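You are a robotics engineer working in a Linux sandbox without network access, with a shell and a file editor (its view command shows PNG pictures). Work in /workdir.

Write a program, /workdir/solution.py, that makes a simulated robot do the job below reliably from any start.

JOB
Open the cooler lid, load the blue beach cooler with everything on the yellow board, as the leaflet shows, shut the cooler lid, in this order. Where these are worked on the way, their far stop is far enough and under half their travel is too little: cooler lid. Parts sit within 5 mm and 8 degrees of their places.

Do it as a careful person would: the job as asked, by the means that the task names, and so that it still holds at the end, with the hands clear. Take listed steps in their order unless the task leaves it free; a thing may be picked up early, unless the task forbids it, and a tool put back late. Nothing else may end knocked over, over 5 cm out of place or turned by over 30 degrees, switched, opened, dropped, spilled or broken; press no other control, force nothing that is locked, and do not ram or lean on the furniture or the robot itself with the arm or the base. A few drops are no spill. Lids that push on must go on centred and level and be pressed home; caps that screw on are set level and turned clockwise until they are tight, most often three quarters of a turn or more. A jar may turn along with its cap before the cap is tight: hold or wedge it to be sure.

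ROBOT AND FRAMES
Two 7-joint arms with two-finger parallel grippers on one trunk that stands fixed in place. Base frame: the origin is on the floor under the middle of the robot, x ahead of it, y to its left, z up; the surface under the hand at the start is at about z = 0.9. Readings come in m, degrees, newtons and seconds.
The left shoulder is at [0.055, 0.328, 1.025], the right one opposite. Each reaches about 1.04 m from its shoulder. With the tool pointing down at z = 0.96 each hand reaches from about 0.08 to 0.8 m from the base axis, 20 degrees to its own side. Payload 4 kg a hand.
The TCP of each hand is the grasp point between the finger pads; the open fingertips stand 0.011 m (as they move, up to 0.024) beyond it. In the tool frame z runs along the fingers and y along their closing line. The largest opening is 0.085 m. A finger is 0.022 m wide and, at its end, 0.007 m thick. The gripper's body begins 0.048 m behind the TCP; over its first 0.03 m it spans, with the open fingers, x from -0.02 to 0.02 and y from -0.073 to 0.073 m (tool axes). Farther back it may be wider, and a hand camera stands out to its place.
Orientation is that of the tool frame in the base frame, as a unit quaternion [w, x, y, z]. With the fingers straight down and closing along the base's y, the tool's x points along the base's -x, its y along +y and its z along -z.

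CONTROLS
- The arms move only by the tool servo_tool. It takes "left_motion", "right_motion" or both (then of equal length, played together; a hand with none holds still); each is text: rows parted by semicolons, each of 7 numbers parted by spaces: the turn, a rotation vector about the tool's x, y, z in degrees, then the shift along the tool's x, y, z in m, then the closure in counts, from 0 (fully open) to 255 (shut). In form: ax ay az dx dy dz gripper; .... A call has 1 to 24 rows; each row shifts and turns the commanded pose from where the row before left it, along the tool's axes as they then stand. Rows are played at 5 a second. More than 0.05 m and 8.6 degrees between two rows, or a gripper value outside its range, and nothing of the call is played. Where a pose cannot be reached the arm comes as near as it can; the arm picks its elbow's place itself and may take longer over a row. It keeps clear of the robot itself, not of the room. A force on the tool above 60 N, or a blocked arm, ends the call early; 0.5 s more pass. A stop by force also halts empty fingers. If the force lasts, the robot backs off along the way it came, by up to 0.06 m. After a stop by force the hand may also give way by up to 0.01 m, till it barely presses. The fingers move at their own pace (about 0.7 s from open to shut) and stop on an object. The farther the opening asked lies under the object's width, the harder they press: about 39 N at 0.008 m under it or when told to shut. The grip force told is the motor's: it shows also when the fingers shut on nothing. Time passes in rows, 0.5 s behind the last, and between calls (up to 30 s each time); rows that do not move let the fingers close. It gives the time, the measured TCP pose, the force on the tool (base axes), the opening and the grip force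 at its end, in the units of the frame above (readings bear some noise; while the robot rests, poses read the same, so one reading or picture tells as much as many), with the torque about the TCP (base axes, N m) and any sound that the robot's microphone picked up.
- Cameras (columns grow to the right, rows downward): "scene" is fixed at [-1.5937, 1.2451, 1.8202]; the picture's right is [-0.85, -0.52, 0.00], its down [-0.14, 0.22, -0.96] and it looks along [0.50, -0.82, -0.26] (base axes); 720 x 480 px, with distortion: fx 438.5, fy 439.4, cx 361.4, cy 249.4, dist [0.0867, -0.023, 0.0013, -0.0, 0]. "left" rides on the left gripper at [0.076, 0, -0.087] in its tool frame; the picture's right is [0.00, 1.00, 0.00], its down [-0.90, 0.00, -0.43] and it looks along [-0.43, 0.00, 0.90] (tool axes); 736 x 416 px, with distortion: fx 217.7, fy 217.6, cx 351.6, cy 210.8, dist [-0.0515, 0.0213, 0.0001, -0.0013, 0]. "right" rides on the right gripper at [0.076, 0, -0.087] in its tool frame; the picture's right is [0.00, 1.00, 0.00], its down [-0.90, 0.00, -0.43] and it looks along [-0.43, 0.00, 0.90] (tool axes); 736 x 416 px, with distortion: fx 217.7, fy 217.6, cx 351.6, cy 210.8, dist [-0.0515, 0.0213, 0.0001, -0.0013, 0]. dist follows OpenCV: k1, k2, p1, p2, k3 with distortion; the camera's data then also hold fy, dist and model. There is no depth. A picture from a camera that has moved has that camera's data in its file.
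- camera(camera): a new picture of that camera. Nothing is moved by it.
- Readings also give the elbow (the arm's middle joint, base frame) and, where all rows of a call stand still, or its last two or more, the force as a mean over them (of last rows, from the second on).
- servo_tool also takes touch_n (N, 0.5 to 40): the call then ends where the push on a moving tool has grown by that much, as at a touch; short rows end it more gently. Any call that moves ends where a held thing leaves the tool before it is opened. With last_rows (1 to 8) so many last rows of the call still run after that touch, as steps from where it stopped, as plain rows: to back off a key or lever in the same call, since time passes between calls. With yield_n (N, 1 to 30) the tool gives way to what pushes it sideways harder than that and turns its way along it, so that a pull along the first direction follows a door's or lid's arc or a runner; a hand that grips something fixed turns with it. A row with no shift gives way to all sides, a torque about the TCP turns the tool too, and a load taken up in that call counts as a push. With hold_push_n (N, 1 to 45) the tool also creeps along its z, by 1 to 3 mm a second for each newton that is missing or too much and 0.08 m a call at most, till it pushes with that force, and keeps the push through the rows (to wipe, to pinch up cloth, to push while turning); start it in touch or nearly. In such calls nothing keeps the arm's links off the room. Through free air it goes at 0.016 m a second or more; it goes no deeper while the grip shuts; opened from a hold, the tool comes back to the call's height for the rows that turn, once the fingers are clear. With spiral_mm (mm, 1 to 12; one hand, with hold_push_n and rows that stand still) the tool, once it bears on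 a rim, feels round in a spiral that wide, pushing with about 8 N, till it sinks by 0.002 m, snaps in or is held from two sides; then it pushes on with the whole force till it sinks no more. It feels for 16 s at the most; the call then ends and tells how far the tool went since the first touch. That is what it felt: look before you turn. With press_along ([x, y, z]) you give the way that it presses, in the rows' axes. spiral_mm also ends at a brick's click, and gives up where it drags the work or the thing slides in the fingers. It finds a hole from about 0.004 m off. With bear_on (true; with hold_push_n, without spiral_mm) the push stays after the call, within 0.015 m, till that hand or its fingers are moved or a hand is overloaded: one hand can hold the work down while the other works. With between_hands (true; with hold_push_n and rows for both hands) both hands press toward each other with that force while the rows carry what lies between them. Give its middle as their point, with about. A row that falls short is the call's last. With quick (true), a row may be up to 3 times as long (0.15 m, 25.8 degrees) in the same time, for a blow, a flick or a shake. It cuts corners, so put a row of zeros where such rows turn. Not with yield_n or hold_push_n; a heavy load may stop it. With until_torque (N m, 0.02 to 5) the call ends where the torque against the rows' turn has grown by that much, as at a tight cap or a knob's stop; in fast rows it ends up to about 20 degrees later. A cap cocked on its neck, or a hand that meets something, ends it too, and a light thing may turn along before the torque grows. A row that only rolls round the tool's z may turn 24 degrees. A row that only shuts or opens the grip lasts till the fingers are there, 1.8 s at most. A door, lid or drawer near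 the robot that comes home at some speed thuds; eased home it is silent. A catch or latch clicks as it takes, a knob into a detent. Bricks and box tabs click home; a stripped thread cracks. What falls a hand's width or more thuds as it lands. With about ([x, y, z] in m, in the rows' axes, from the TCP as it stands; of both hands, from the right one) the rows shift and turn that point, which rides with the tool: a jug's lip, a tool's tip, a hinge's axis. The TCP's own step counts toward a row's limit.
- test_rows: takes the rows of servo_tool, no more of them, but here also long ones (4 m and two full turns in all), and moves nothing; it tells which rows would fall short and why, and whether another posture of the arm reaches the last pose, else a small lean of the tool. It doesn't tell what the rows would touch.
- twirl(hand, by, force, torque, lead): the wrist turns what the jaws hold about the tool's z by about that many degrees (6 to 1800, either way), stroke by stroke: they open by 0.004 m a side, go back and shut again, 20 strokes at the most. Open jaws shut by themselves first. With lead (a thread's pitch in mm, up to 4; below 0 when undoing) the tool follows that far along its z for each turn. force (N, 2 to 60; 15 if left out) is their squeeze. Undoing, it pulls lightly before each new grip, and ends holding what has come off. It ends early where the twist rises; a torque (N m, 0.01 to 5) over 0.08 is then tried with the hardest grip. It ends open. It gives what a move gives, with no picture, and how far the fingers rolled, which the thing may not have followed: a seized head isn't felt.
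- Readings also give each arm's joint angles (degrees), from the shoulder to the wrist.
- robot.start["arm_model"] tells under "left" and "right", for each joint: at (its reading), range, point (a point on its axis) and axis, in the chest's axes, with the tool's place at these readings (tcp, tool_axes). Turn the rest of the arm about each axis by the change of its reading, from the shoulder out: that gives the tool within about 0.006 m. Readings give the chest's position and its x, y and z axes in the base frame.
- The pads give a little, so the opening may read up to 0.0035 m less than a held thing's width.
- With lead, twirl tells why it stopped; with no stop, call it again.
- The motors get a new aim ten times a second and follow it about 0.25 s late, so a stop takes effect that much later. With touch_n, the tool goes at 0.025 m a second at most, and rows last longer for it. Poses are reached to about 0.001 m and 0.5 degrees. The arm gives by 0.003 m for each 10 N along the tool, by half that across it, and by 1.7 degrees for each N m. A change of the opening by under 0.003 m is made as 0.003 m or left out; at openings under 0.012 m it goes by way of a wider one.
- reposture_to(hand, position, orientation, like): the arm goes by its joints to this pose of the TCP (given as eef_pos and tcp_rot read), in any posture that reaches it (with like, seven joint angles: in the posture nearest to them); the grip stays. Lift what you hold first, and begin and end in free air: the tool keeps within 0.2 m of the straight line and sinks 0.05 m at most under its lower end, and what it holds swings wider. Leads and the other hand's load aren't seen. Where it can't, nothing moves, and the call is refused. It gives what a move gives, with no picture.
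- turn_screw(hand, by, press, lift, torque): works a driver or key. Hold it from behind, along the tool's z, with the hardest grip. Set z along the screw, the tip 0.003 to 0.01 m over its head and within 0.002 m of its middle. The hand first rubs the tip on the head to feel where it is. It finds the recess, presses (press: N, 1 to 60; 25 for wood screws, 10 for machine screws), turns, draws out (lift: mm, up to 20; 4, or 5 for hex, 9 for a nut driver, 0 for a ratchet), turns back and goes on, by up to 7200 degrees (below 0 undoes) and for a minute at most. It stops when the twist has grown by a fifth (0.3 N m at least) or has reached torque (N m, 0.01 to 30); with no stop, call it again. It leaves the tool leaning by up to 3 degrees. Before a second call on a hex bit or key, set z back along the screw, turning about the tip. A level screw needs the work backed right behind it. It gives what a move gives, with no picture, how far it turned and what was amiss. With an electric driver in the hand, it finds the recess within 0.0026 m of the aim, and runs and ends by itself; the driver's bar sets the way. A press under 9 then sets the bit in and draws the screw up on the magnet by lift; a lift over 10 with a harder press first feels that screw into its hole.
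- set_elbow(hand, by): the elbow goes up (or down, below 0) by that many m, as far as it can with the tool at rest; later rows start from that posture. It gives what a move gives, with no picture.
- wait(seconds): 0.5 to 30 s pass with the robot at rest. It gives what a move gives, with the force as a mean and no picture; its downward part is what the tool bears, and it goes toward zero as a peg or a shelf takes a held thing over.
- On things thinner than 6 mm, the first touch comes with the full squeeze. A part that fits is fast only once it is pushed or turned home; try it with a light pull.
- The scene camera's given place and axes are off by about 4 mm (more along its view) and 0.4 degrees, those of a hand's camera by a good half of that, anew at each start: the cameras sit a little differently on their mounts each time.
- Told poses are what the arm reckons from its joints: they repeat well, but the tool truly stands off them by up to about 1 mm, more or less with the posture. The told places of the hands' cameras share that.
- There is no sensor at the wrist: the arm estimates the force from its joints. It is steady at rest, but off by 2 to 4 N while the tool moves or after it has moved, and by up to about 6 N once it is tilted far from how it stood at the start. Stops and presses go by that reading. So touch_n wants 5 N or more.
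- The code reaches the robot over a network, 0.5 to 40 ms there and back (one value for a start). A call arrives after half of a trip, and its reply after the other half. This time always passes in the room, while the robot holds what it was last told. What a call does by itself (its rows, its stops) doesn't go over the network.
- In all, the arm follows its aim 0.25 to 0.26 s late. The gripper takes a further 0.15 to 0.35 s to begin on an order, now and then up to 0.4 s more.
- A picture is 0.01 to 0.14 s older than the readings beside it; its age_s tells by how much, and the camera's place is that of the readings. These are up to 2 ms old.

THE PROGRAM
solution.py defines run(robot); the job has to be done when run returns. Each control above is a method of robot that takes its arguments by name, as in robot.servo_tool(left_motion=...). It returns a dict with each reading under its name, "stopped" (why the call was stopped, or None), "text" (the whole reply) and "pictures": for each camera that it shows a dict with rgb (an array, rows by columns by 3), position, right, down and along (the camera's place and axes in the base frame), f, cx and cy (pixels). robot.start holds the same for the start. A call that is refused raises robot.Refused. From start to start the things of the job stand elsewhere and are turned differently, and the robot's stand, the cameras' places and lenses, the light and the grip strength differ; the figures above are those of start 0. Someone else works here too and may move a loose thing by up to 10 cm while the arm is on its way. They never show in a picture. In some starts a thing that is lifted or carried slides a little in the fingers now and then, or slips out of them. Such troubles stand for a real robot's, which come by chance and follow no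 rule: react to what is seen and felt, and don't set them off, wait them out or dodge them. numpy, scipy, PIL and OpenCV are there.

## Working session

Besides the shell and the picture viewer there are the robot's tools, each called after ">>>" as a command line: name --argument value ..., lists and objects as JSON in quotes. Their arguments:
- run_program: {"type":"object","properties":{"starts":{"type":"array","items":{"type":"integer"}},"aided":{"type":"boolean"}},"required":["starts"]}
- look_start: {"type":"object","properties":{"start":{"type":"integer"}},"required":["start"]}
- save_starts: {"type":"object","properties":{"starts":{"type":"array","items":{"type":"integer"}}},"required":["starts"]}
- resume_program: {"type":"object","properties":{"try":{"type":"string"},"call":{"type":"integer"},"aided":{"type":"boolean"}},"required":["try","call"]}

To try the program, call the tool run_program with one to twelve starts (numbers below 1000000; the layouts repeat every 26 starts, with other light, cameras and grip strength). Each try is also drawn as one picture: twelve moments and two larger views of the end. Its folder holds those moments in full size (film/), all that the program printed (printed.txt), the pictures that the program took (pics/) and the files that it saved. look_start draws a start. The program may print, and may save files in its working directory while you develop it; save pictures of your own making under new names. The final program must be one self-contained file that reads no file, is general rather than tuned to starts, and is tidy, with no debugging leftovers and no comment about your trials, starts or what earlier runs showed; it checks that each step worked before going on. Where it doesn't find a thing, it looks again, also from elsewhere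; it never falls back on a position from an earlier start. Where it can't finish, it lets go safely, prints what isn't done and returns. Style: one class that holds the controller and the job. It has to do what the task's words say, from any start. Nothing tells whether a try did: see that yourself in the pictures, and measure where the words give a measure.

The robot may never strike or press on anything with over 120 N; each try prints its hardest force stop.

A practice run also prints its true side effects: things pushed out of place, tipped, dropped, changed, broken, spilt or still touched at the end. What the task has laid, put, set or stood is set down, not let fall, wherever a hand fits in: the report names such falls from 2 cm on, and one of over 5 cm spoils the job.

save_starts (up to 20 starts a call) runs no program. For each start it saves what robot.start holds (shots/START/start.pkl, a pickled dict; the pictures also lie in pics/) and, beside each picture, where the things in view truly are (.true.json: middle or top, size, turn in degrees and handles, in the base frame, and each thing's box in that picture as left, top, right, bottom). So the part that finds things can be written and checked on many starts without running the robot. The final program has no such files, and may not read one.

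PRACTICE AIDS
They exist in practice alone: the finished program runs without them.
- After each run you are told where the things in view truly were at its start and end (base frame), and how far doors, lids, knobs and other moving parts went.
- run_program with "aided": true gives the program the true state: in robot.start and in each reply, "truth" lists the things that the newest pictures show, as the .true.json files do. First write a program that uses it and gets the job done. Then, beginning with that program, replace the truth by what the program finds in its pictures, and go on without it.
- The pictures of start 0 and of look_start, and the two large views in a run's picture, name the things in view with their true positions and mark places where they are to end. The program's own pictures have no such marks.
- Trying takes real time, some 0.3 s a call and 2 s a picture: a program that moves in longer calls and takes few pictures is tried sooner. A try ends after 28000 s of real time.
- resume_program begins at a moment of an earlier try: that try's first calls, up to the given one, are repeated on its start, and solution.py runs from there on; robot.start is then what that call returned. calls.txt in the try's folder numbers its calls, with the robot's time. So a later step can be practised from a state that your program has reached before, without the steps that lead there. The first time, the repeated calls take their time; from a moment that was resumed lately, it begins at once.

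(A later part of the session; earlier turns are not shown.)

View /workdir/v/a74.png

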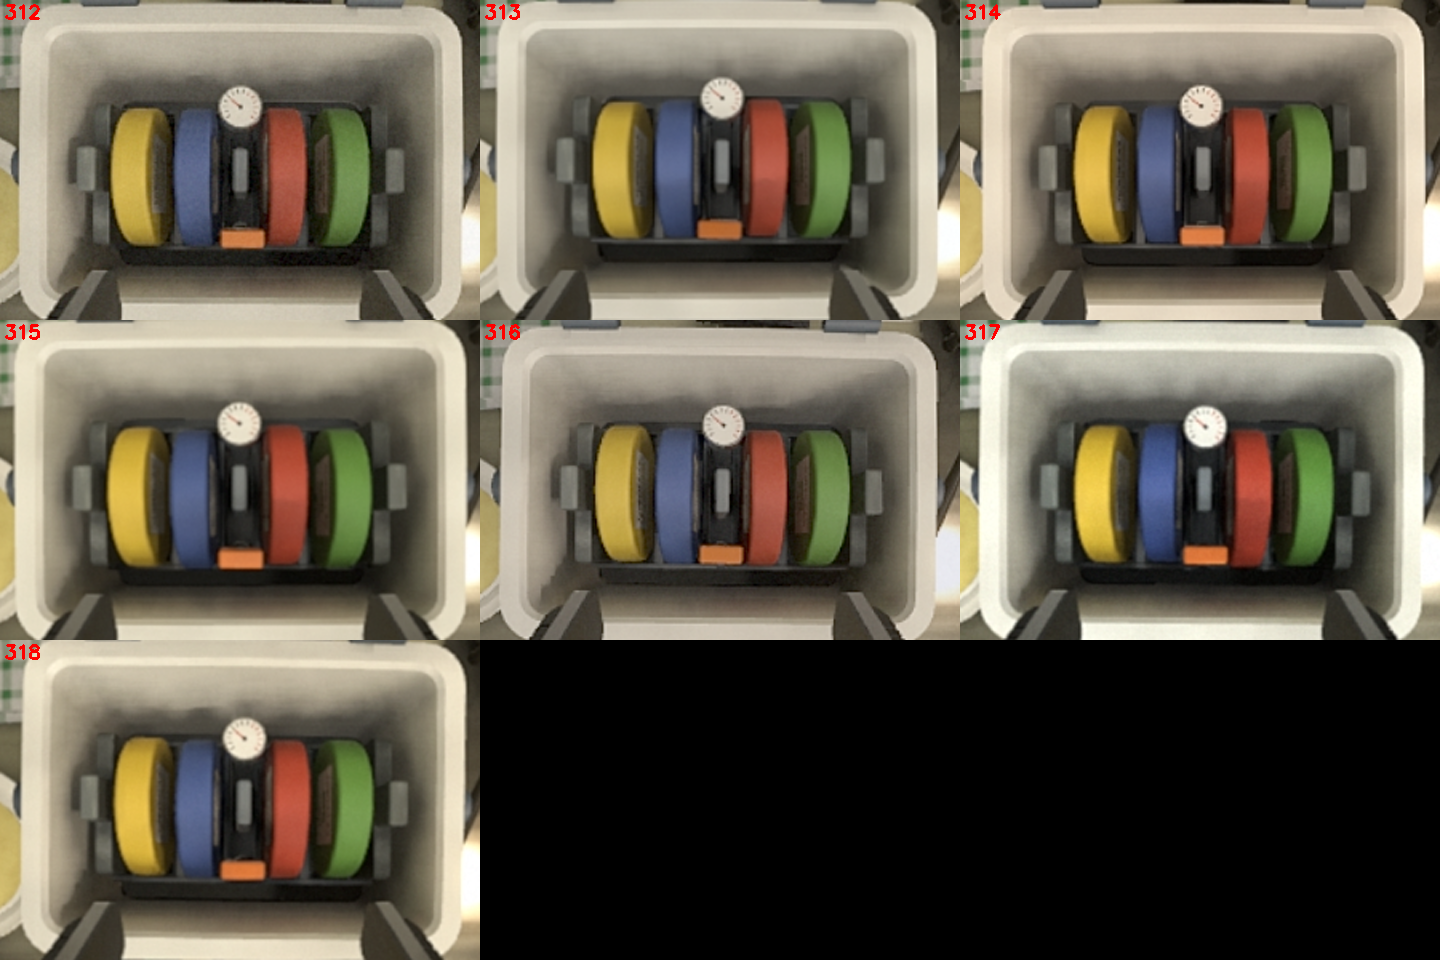

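View /workdir/v/a75.png

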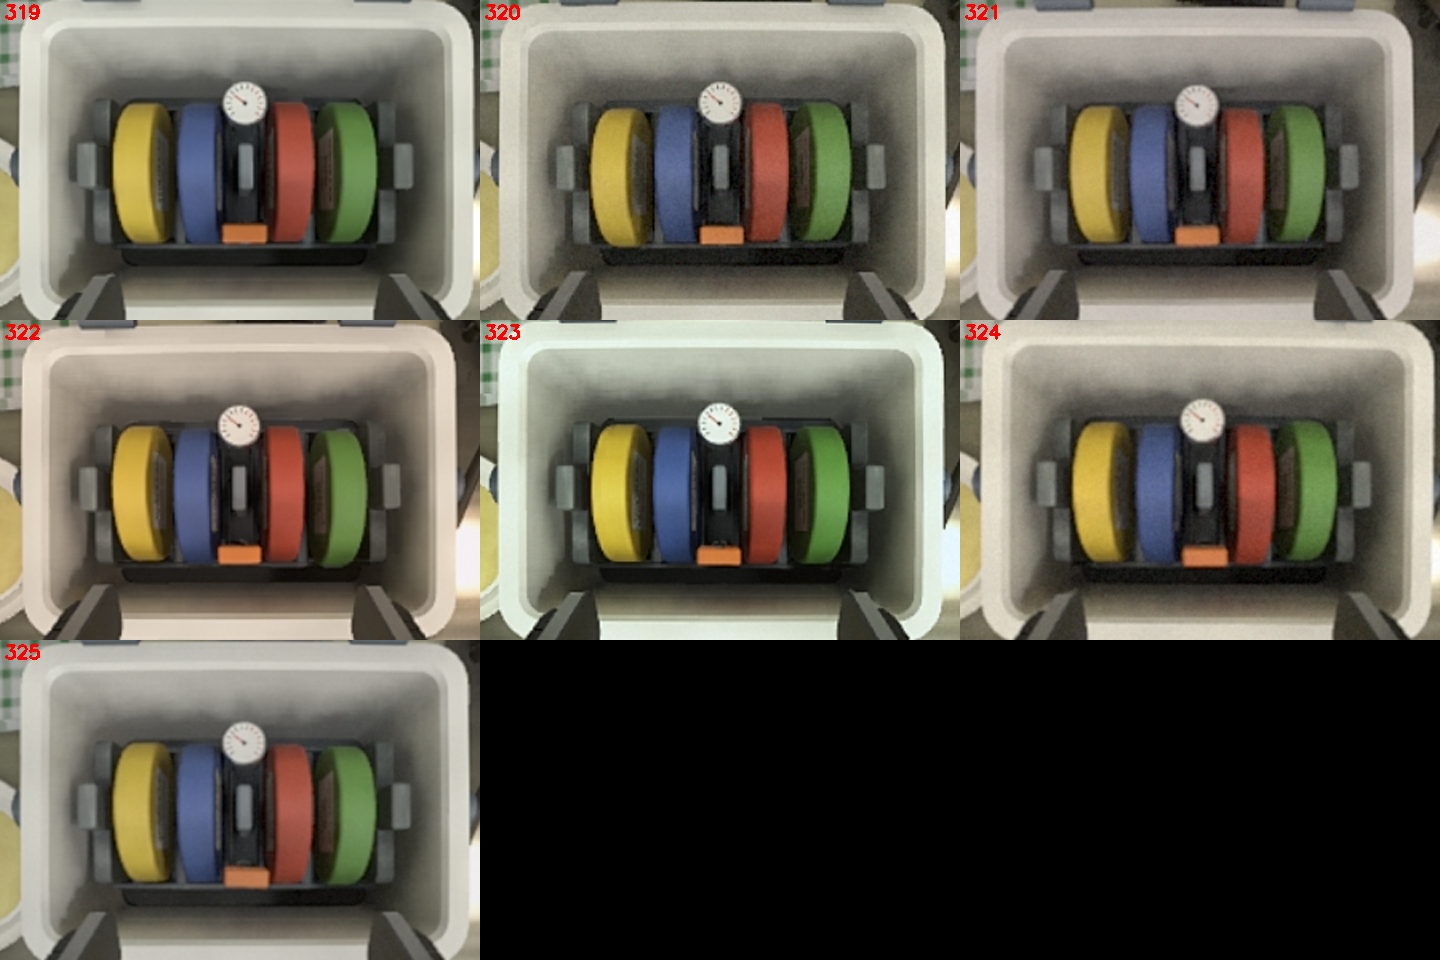

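```bash
cd /workdir && for d in runs/07[345]_start*; do n=${d##*start}; grep -v "loaded and shut" $d/printed.txt | sed "s/^/$n: /"; done; echo; echo "tries with a retry: $(for d in runs/07[345]_start*; do grep -v 'loaded and shut' $d/printed.txt | grep -q . && echo x; done | wc -l)"; echo "thuds:"; grep -il thud runs/07[345]_start*/calls.txt; head -c 600 runs/073_start311/calls.txt; ls runs/073_start311/pics | grep png | tail -12; ls runs/073_start300/pics | grep png | tail -12
```

```text
303: yellow pack: the part slipped out of the fingers
305: right stone: the part slipped out of the fingers
305: red pack: the part slipped out of the fingers
305: thermometer: the fingers met something on their way
306: secure the thermometer: the thermometer is no longer where it was
306: right stone: the part slipped out of the fingers
307: thermometer: the fingers did not close on the part
310: insert: the insert is no longer where it was
310: thermometer: the thermometer is no longer where it was
310: marker: the marker was caught at the holders and had to be pushed out
311: marker: the marker lay where the left hand could not get at it
312: right stone: the part slipped out of the fingers
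313: marker: the marker was caught at the holders and had to be pushed out
315: insert: the insert is no longer where it was
315: left stone: the part slipped out of the fingers
316: insert: the insert does not sit in the fingers as it was taken
320: secure the thermometer: the thermometer lay where the right hand could not get at it
323: marker: the marker is no longer where it was
324: left stone: the part slipped out of the fingers
325: insert: the insert is no longer where it was

tries with a retry: 14
thuds:
1 1.7 s servo_tool
2 9.9 s reposture_to
3 11.4 s servo_tool
4 19.3 s reposture_to
5 21.1 s servo_tool
6 21.1 s camera
7 23.9 s servo_tool
8 23.9 s camera
9 25.5 s servo_tool
10 25.5 s camera
11 26.4 s servo_tool
12 28.3 s servo_tool
13 29.4 s servo_tool
14 34.7 s servo_tool
15 37.7 s servo_tool
16 39.6 s servo_tool
17 41.0 s servo_tool
18 44.1 s servo_tool
19 50.2 s reposture_to
20 52.4 s servo_tool
21 52.4 s camera
22 54.8 s servo_tool
23 54.8 s camera
24 57.8 s servo_tool
25 63.7 s reposture_to
26 66.2 s servo_tool
27 66.3 s camera
28 73.2 s servo_tool
29 73.2 s camera
30 75.4 s servo_tool
3285_left.png
293_left.png
295_left.png
297_left.png
300_left.png
303_left.png
319_right.png
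321_right.png
329_right.png
338_right.png
340_right.png
362_right.png
264_right.png
272_right.png
274_right.png
279_left.png
281_left.png
284_left.png
299_right.png
302_right.png
309_right.png
319_right.png
323_right.png
340_right.png
```

View /workdir/runs/073_start311/film.png

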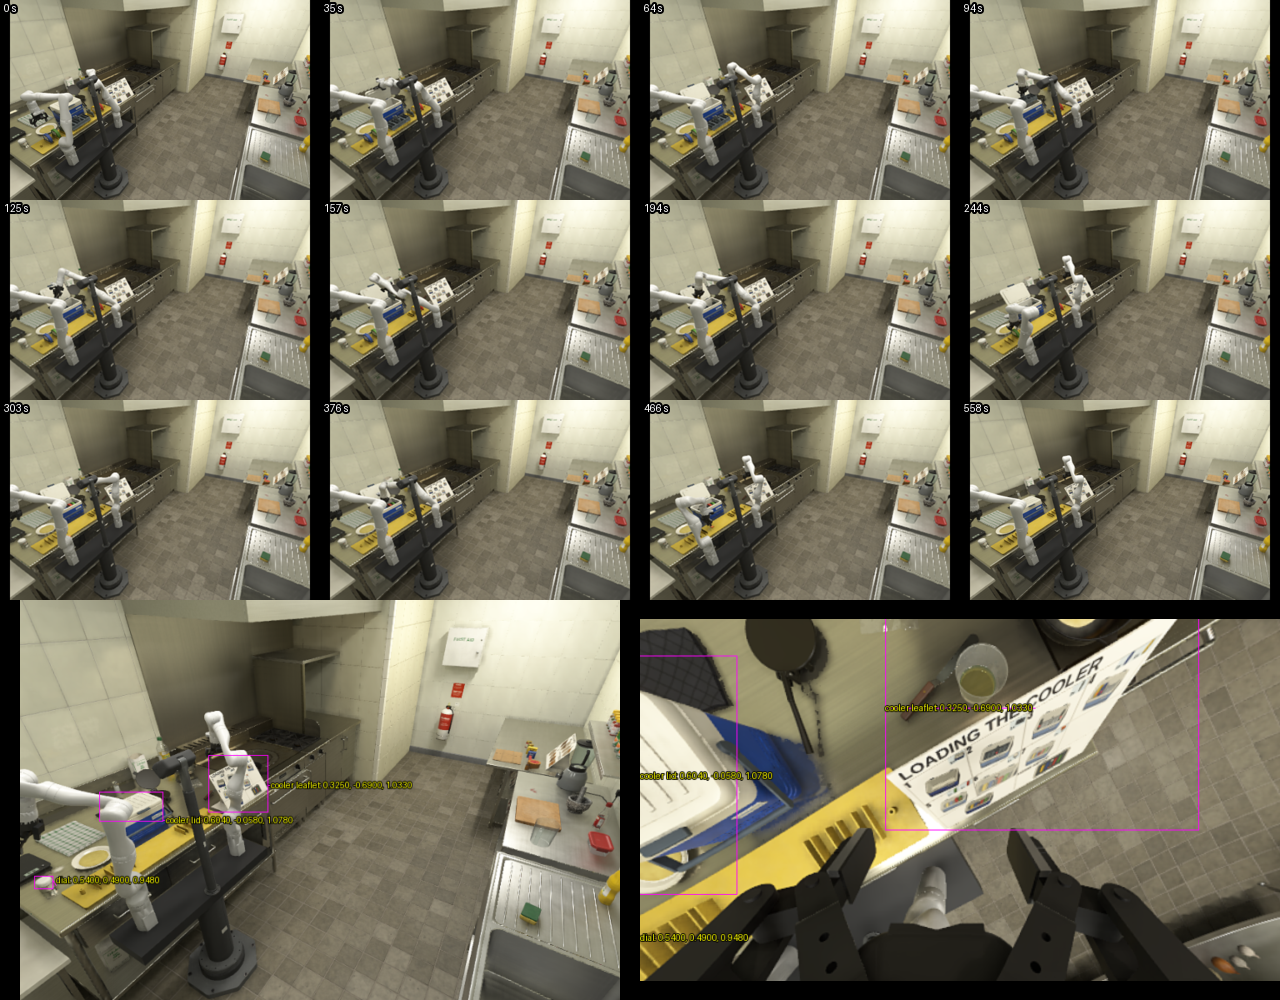

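```bash
cd /workdir && python3 - <<'E'
import cv2,numpy as np
T=[]
for d,fs in (('073_start311',['285_left','293_left','303_left','319_right','321_right','329_right']),('073_start300',['279_left','281_left','284_left','299_right','302_right','309_right'])):
    row=[]
    for f in fs:
        im=cv2.imread(f'runs/{d}/pics/{f}.png'); h=cv2.cvtColor(im,cv2.COLOR_BGR2HSV)
        m=((h[...,0]>6)&(h[...,0]<17)&(h[...,1]>140)).astype(np.float32)
        m=cv2.blur(m,(15,15)); y,x=np.unravel_index(m.argmax(),m.shape)
        c=cv2.getRectSubPix(im,(90,90),(float(x),float(y)))
        c=cv2.resize(c,(240,240),interpolation=cv2.INTER_CUBIC); cv2.putText(c,d[-3:]+' '+f,(3,14),0,0.5,(255,0,0),1); row.append(c)
    T.append(np.hstack(row))
cv2.imwrite('v/marker_faces.png',np.vstack(T))
E
```

```text
(no output)
```

View /workdir/v/marker_faces.png

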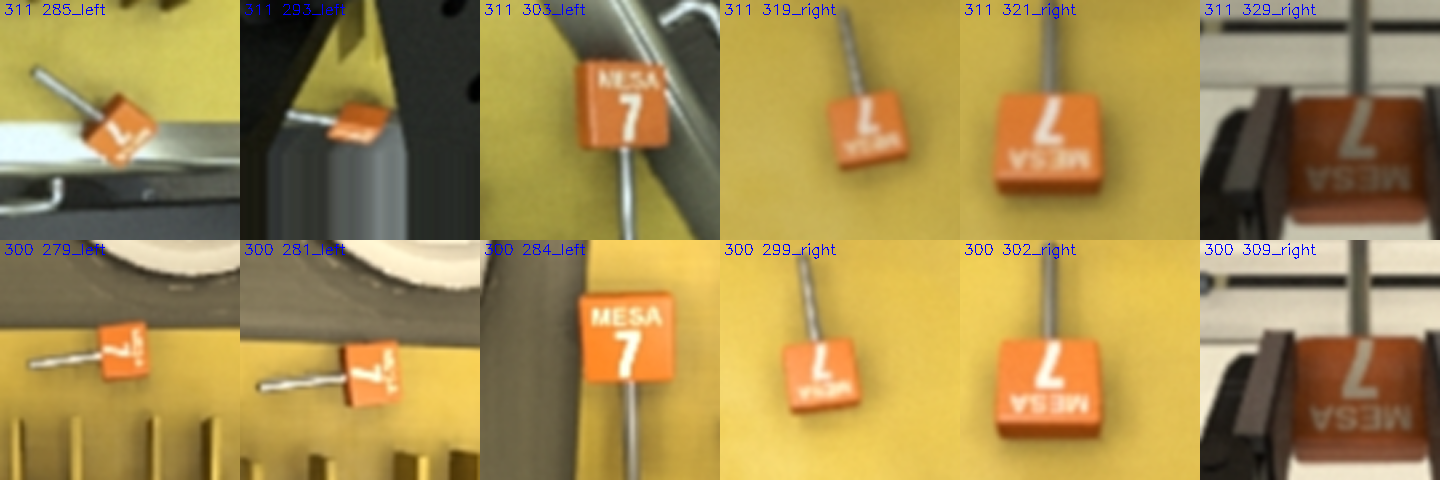

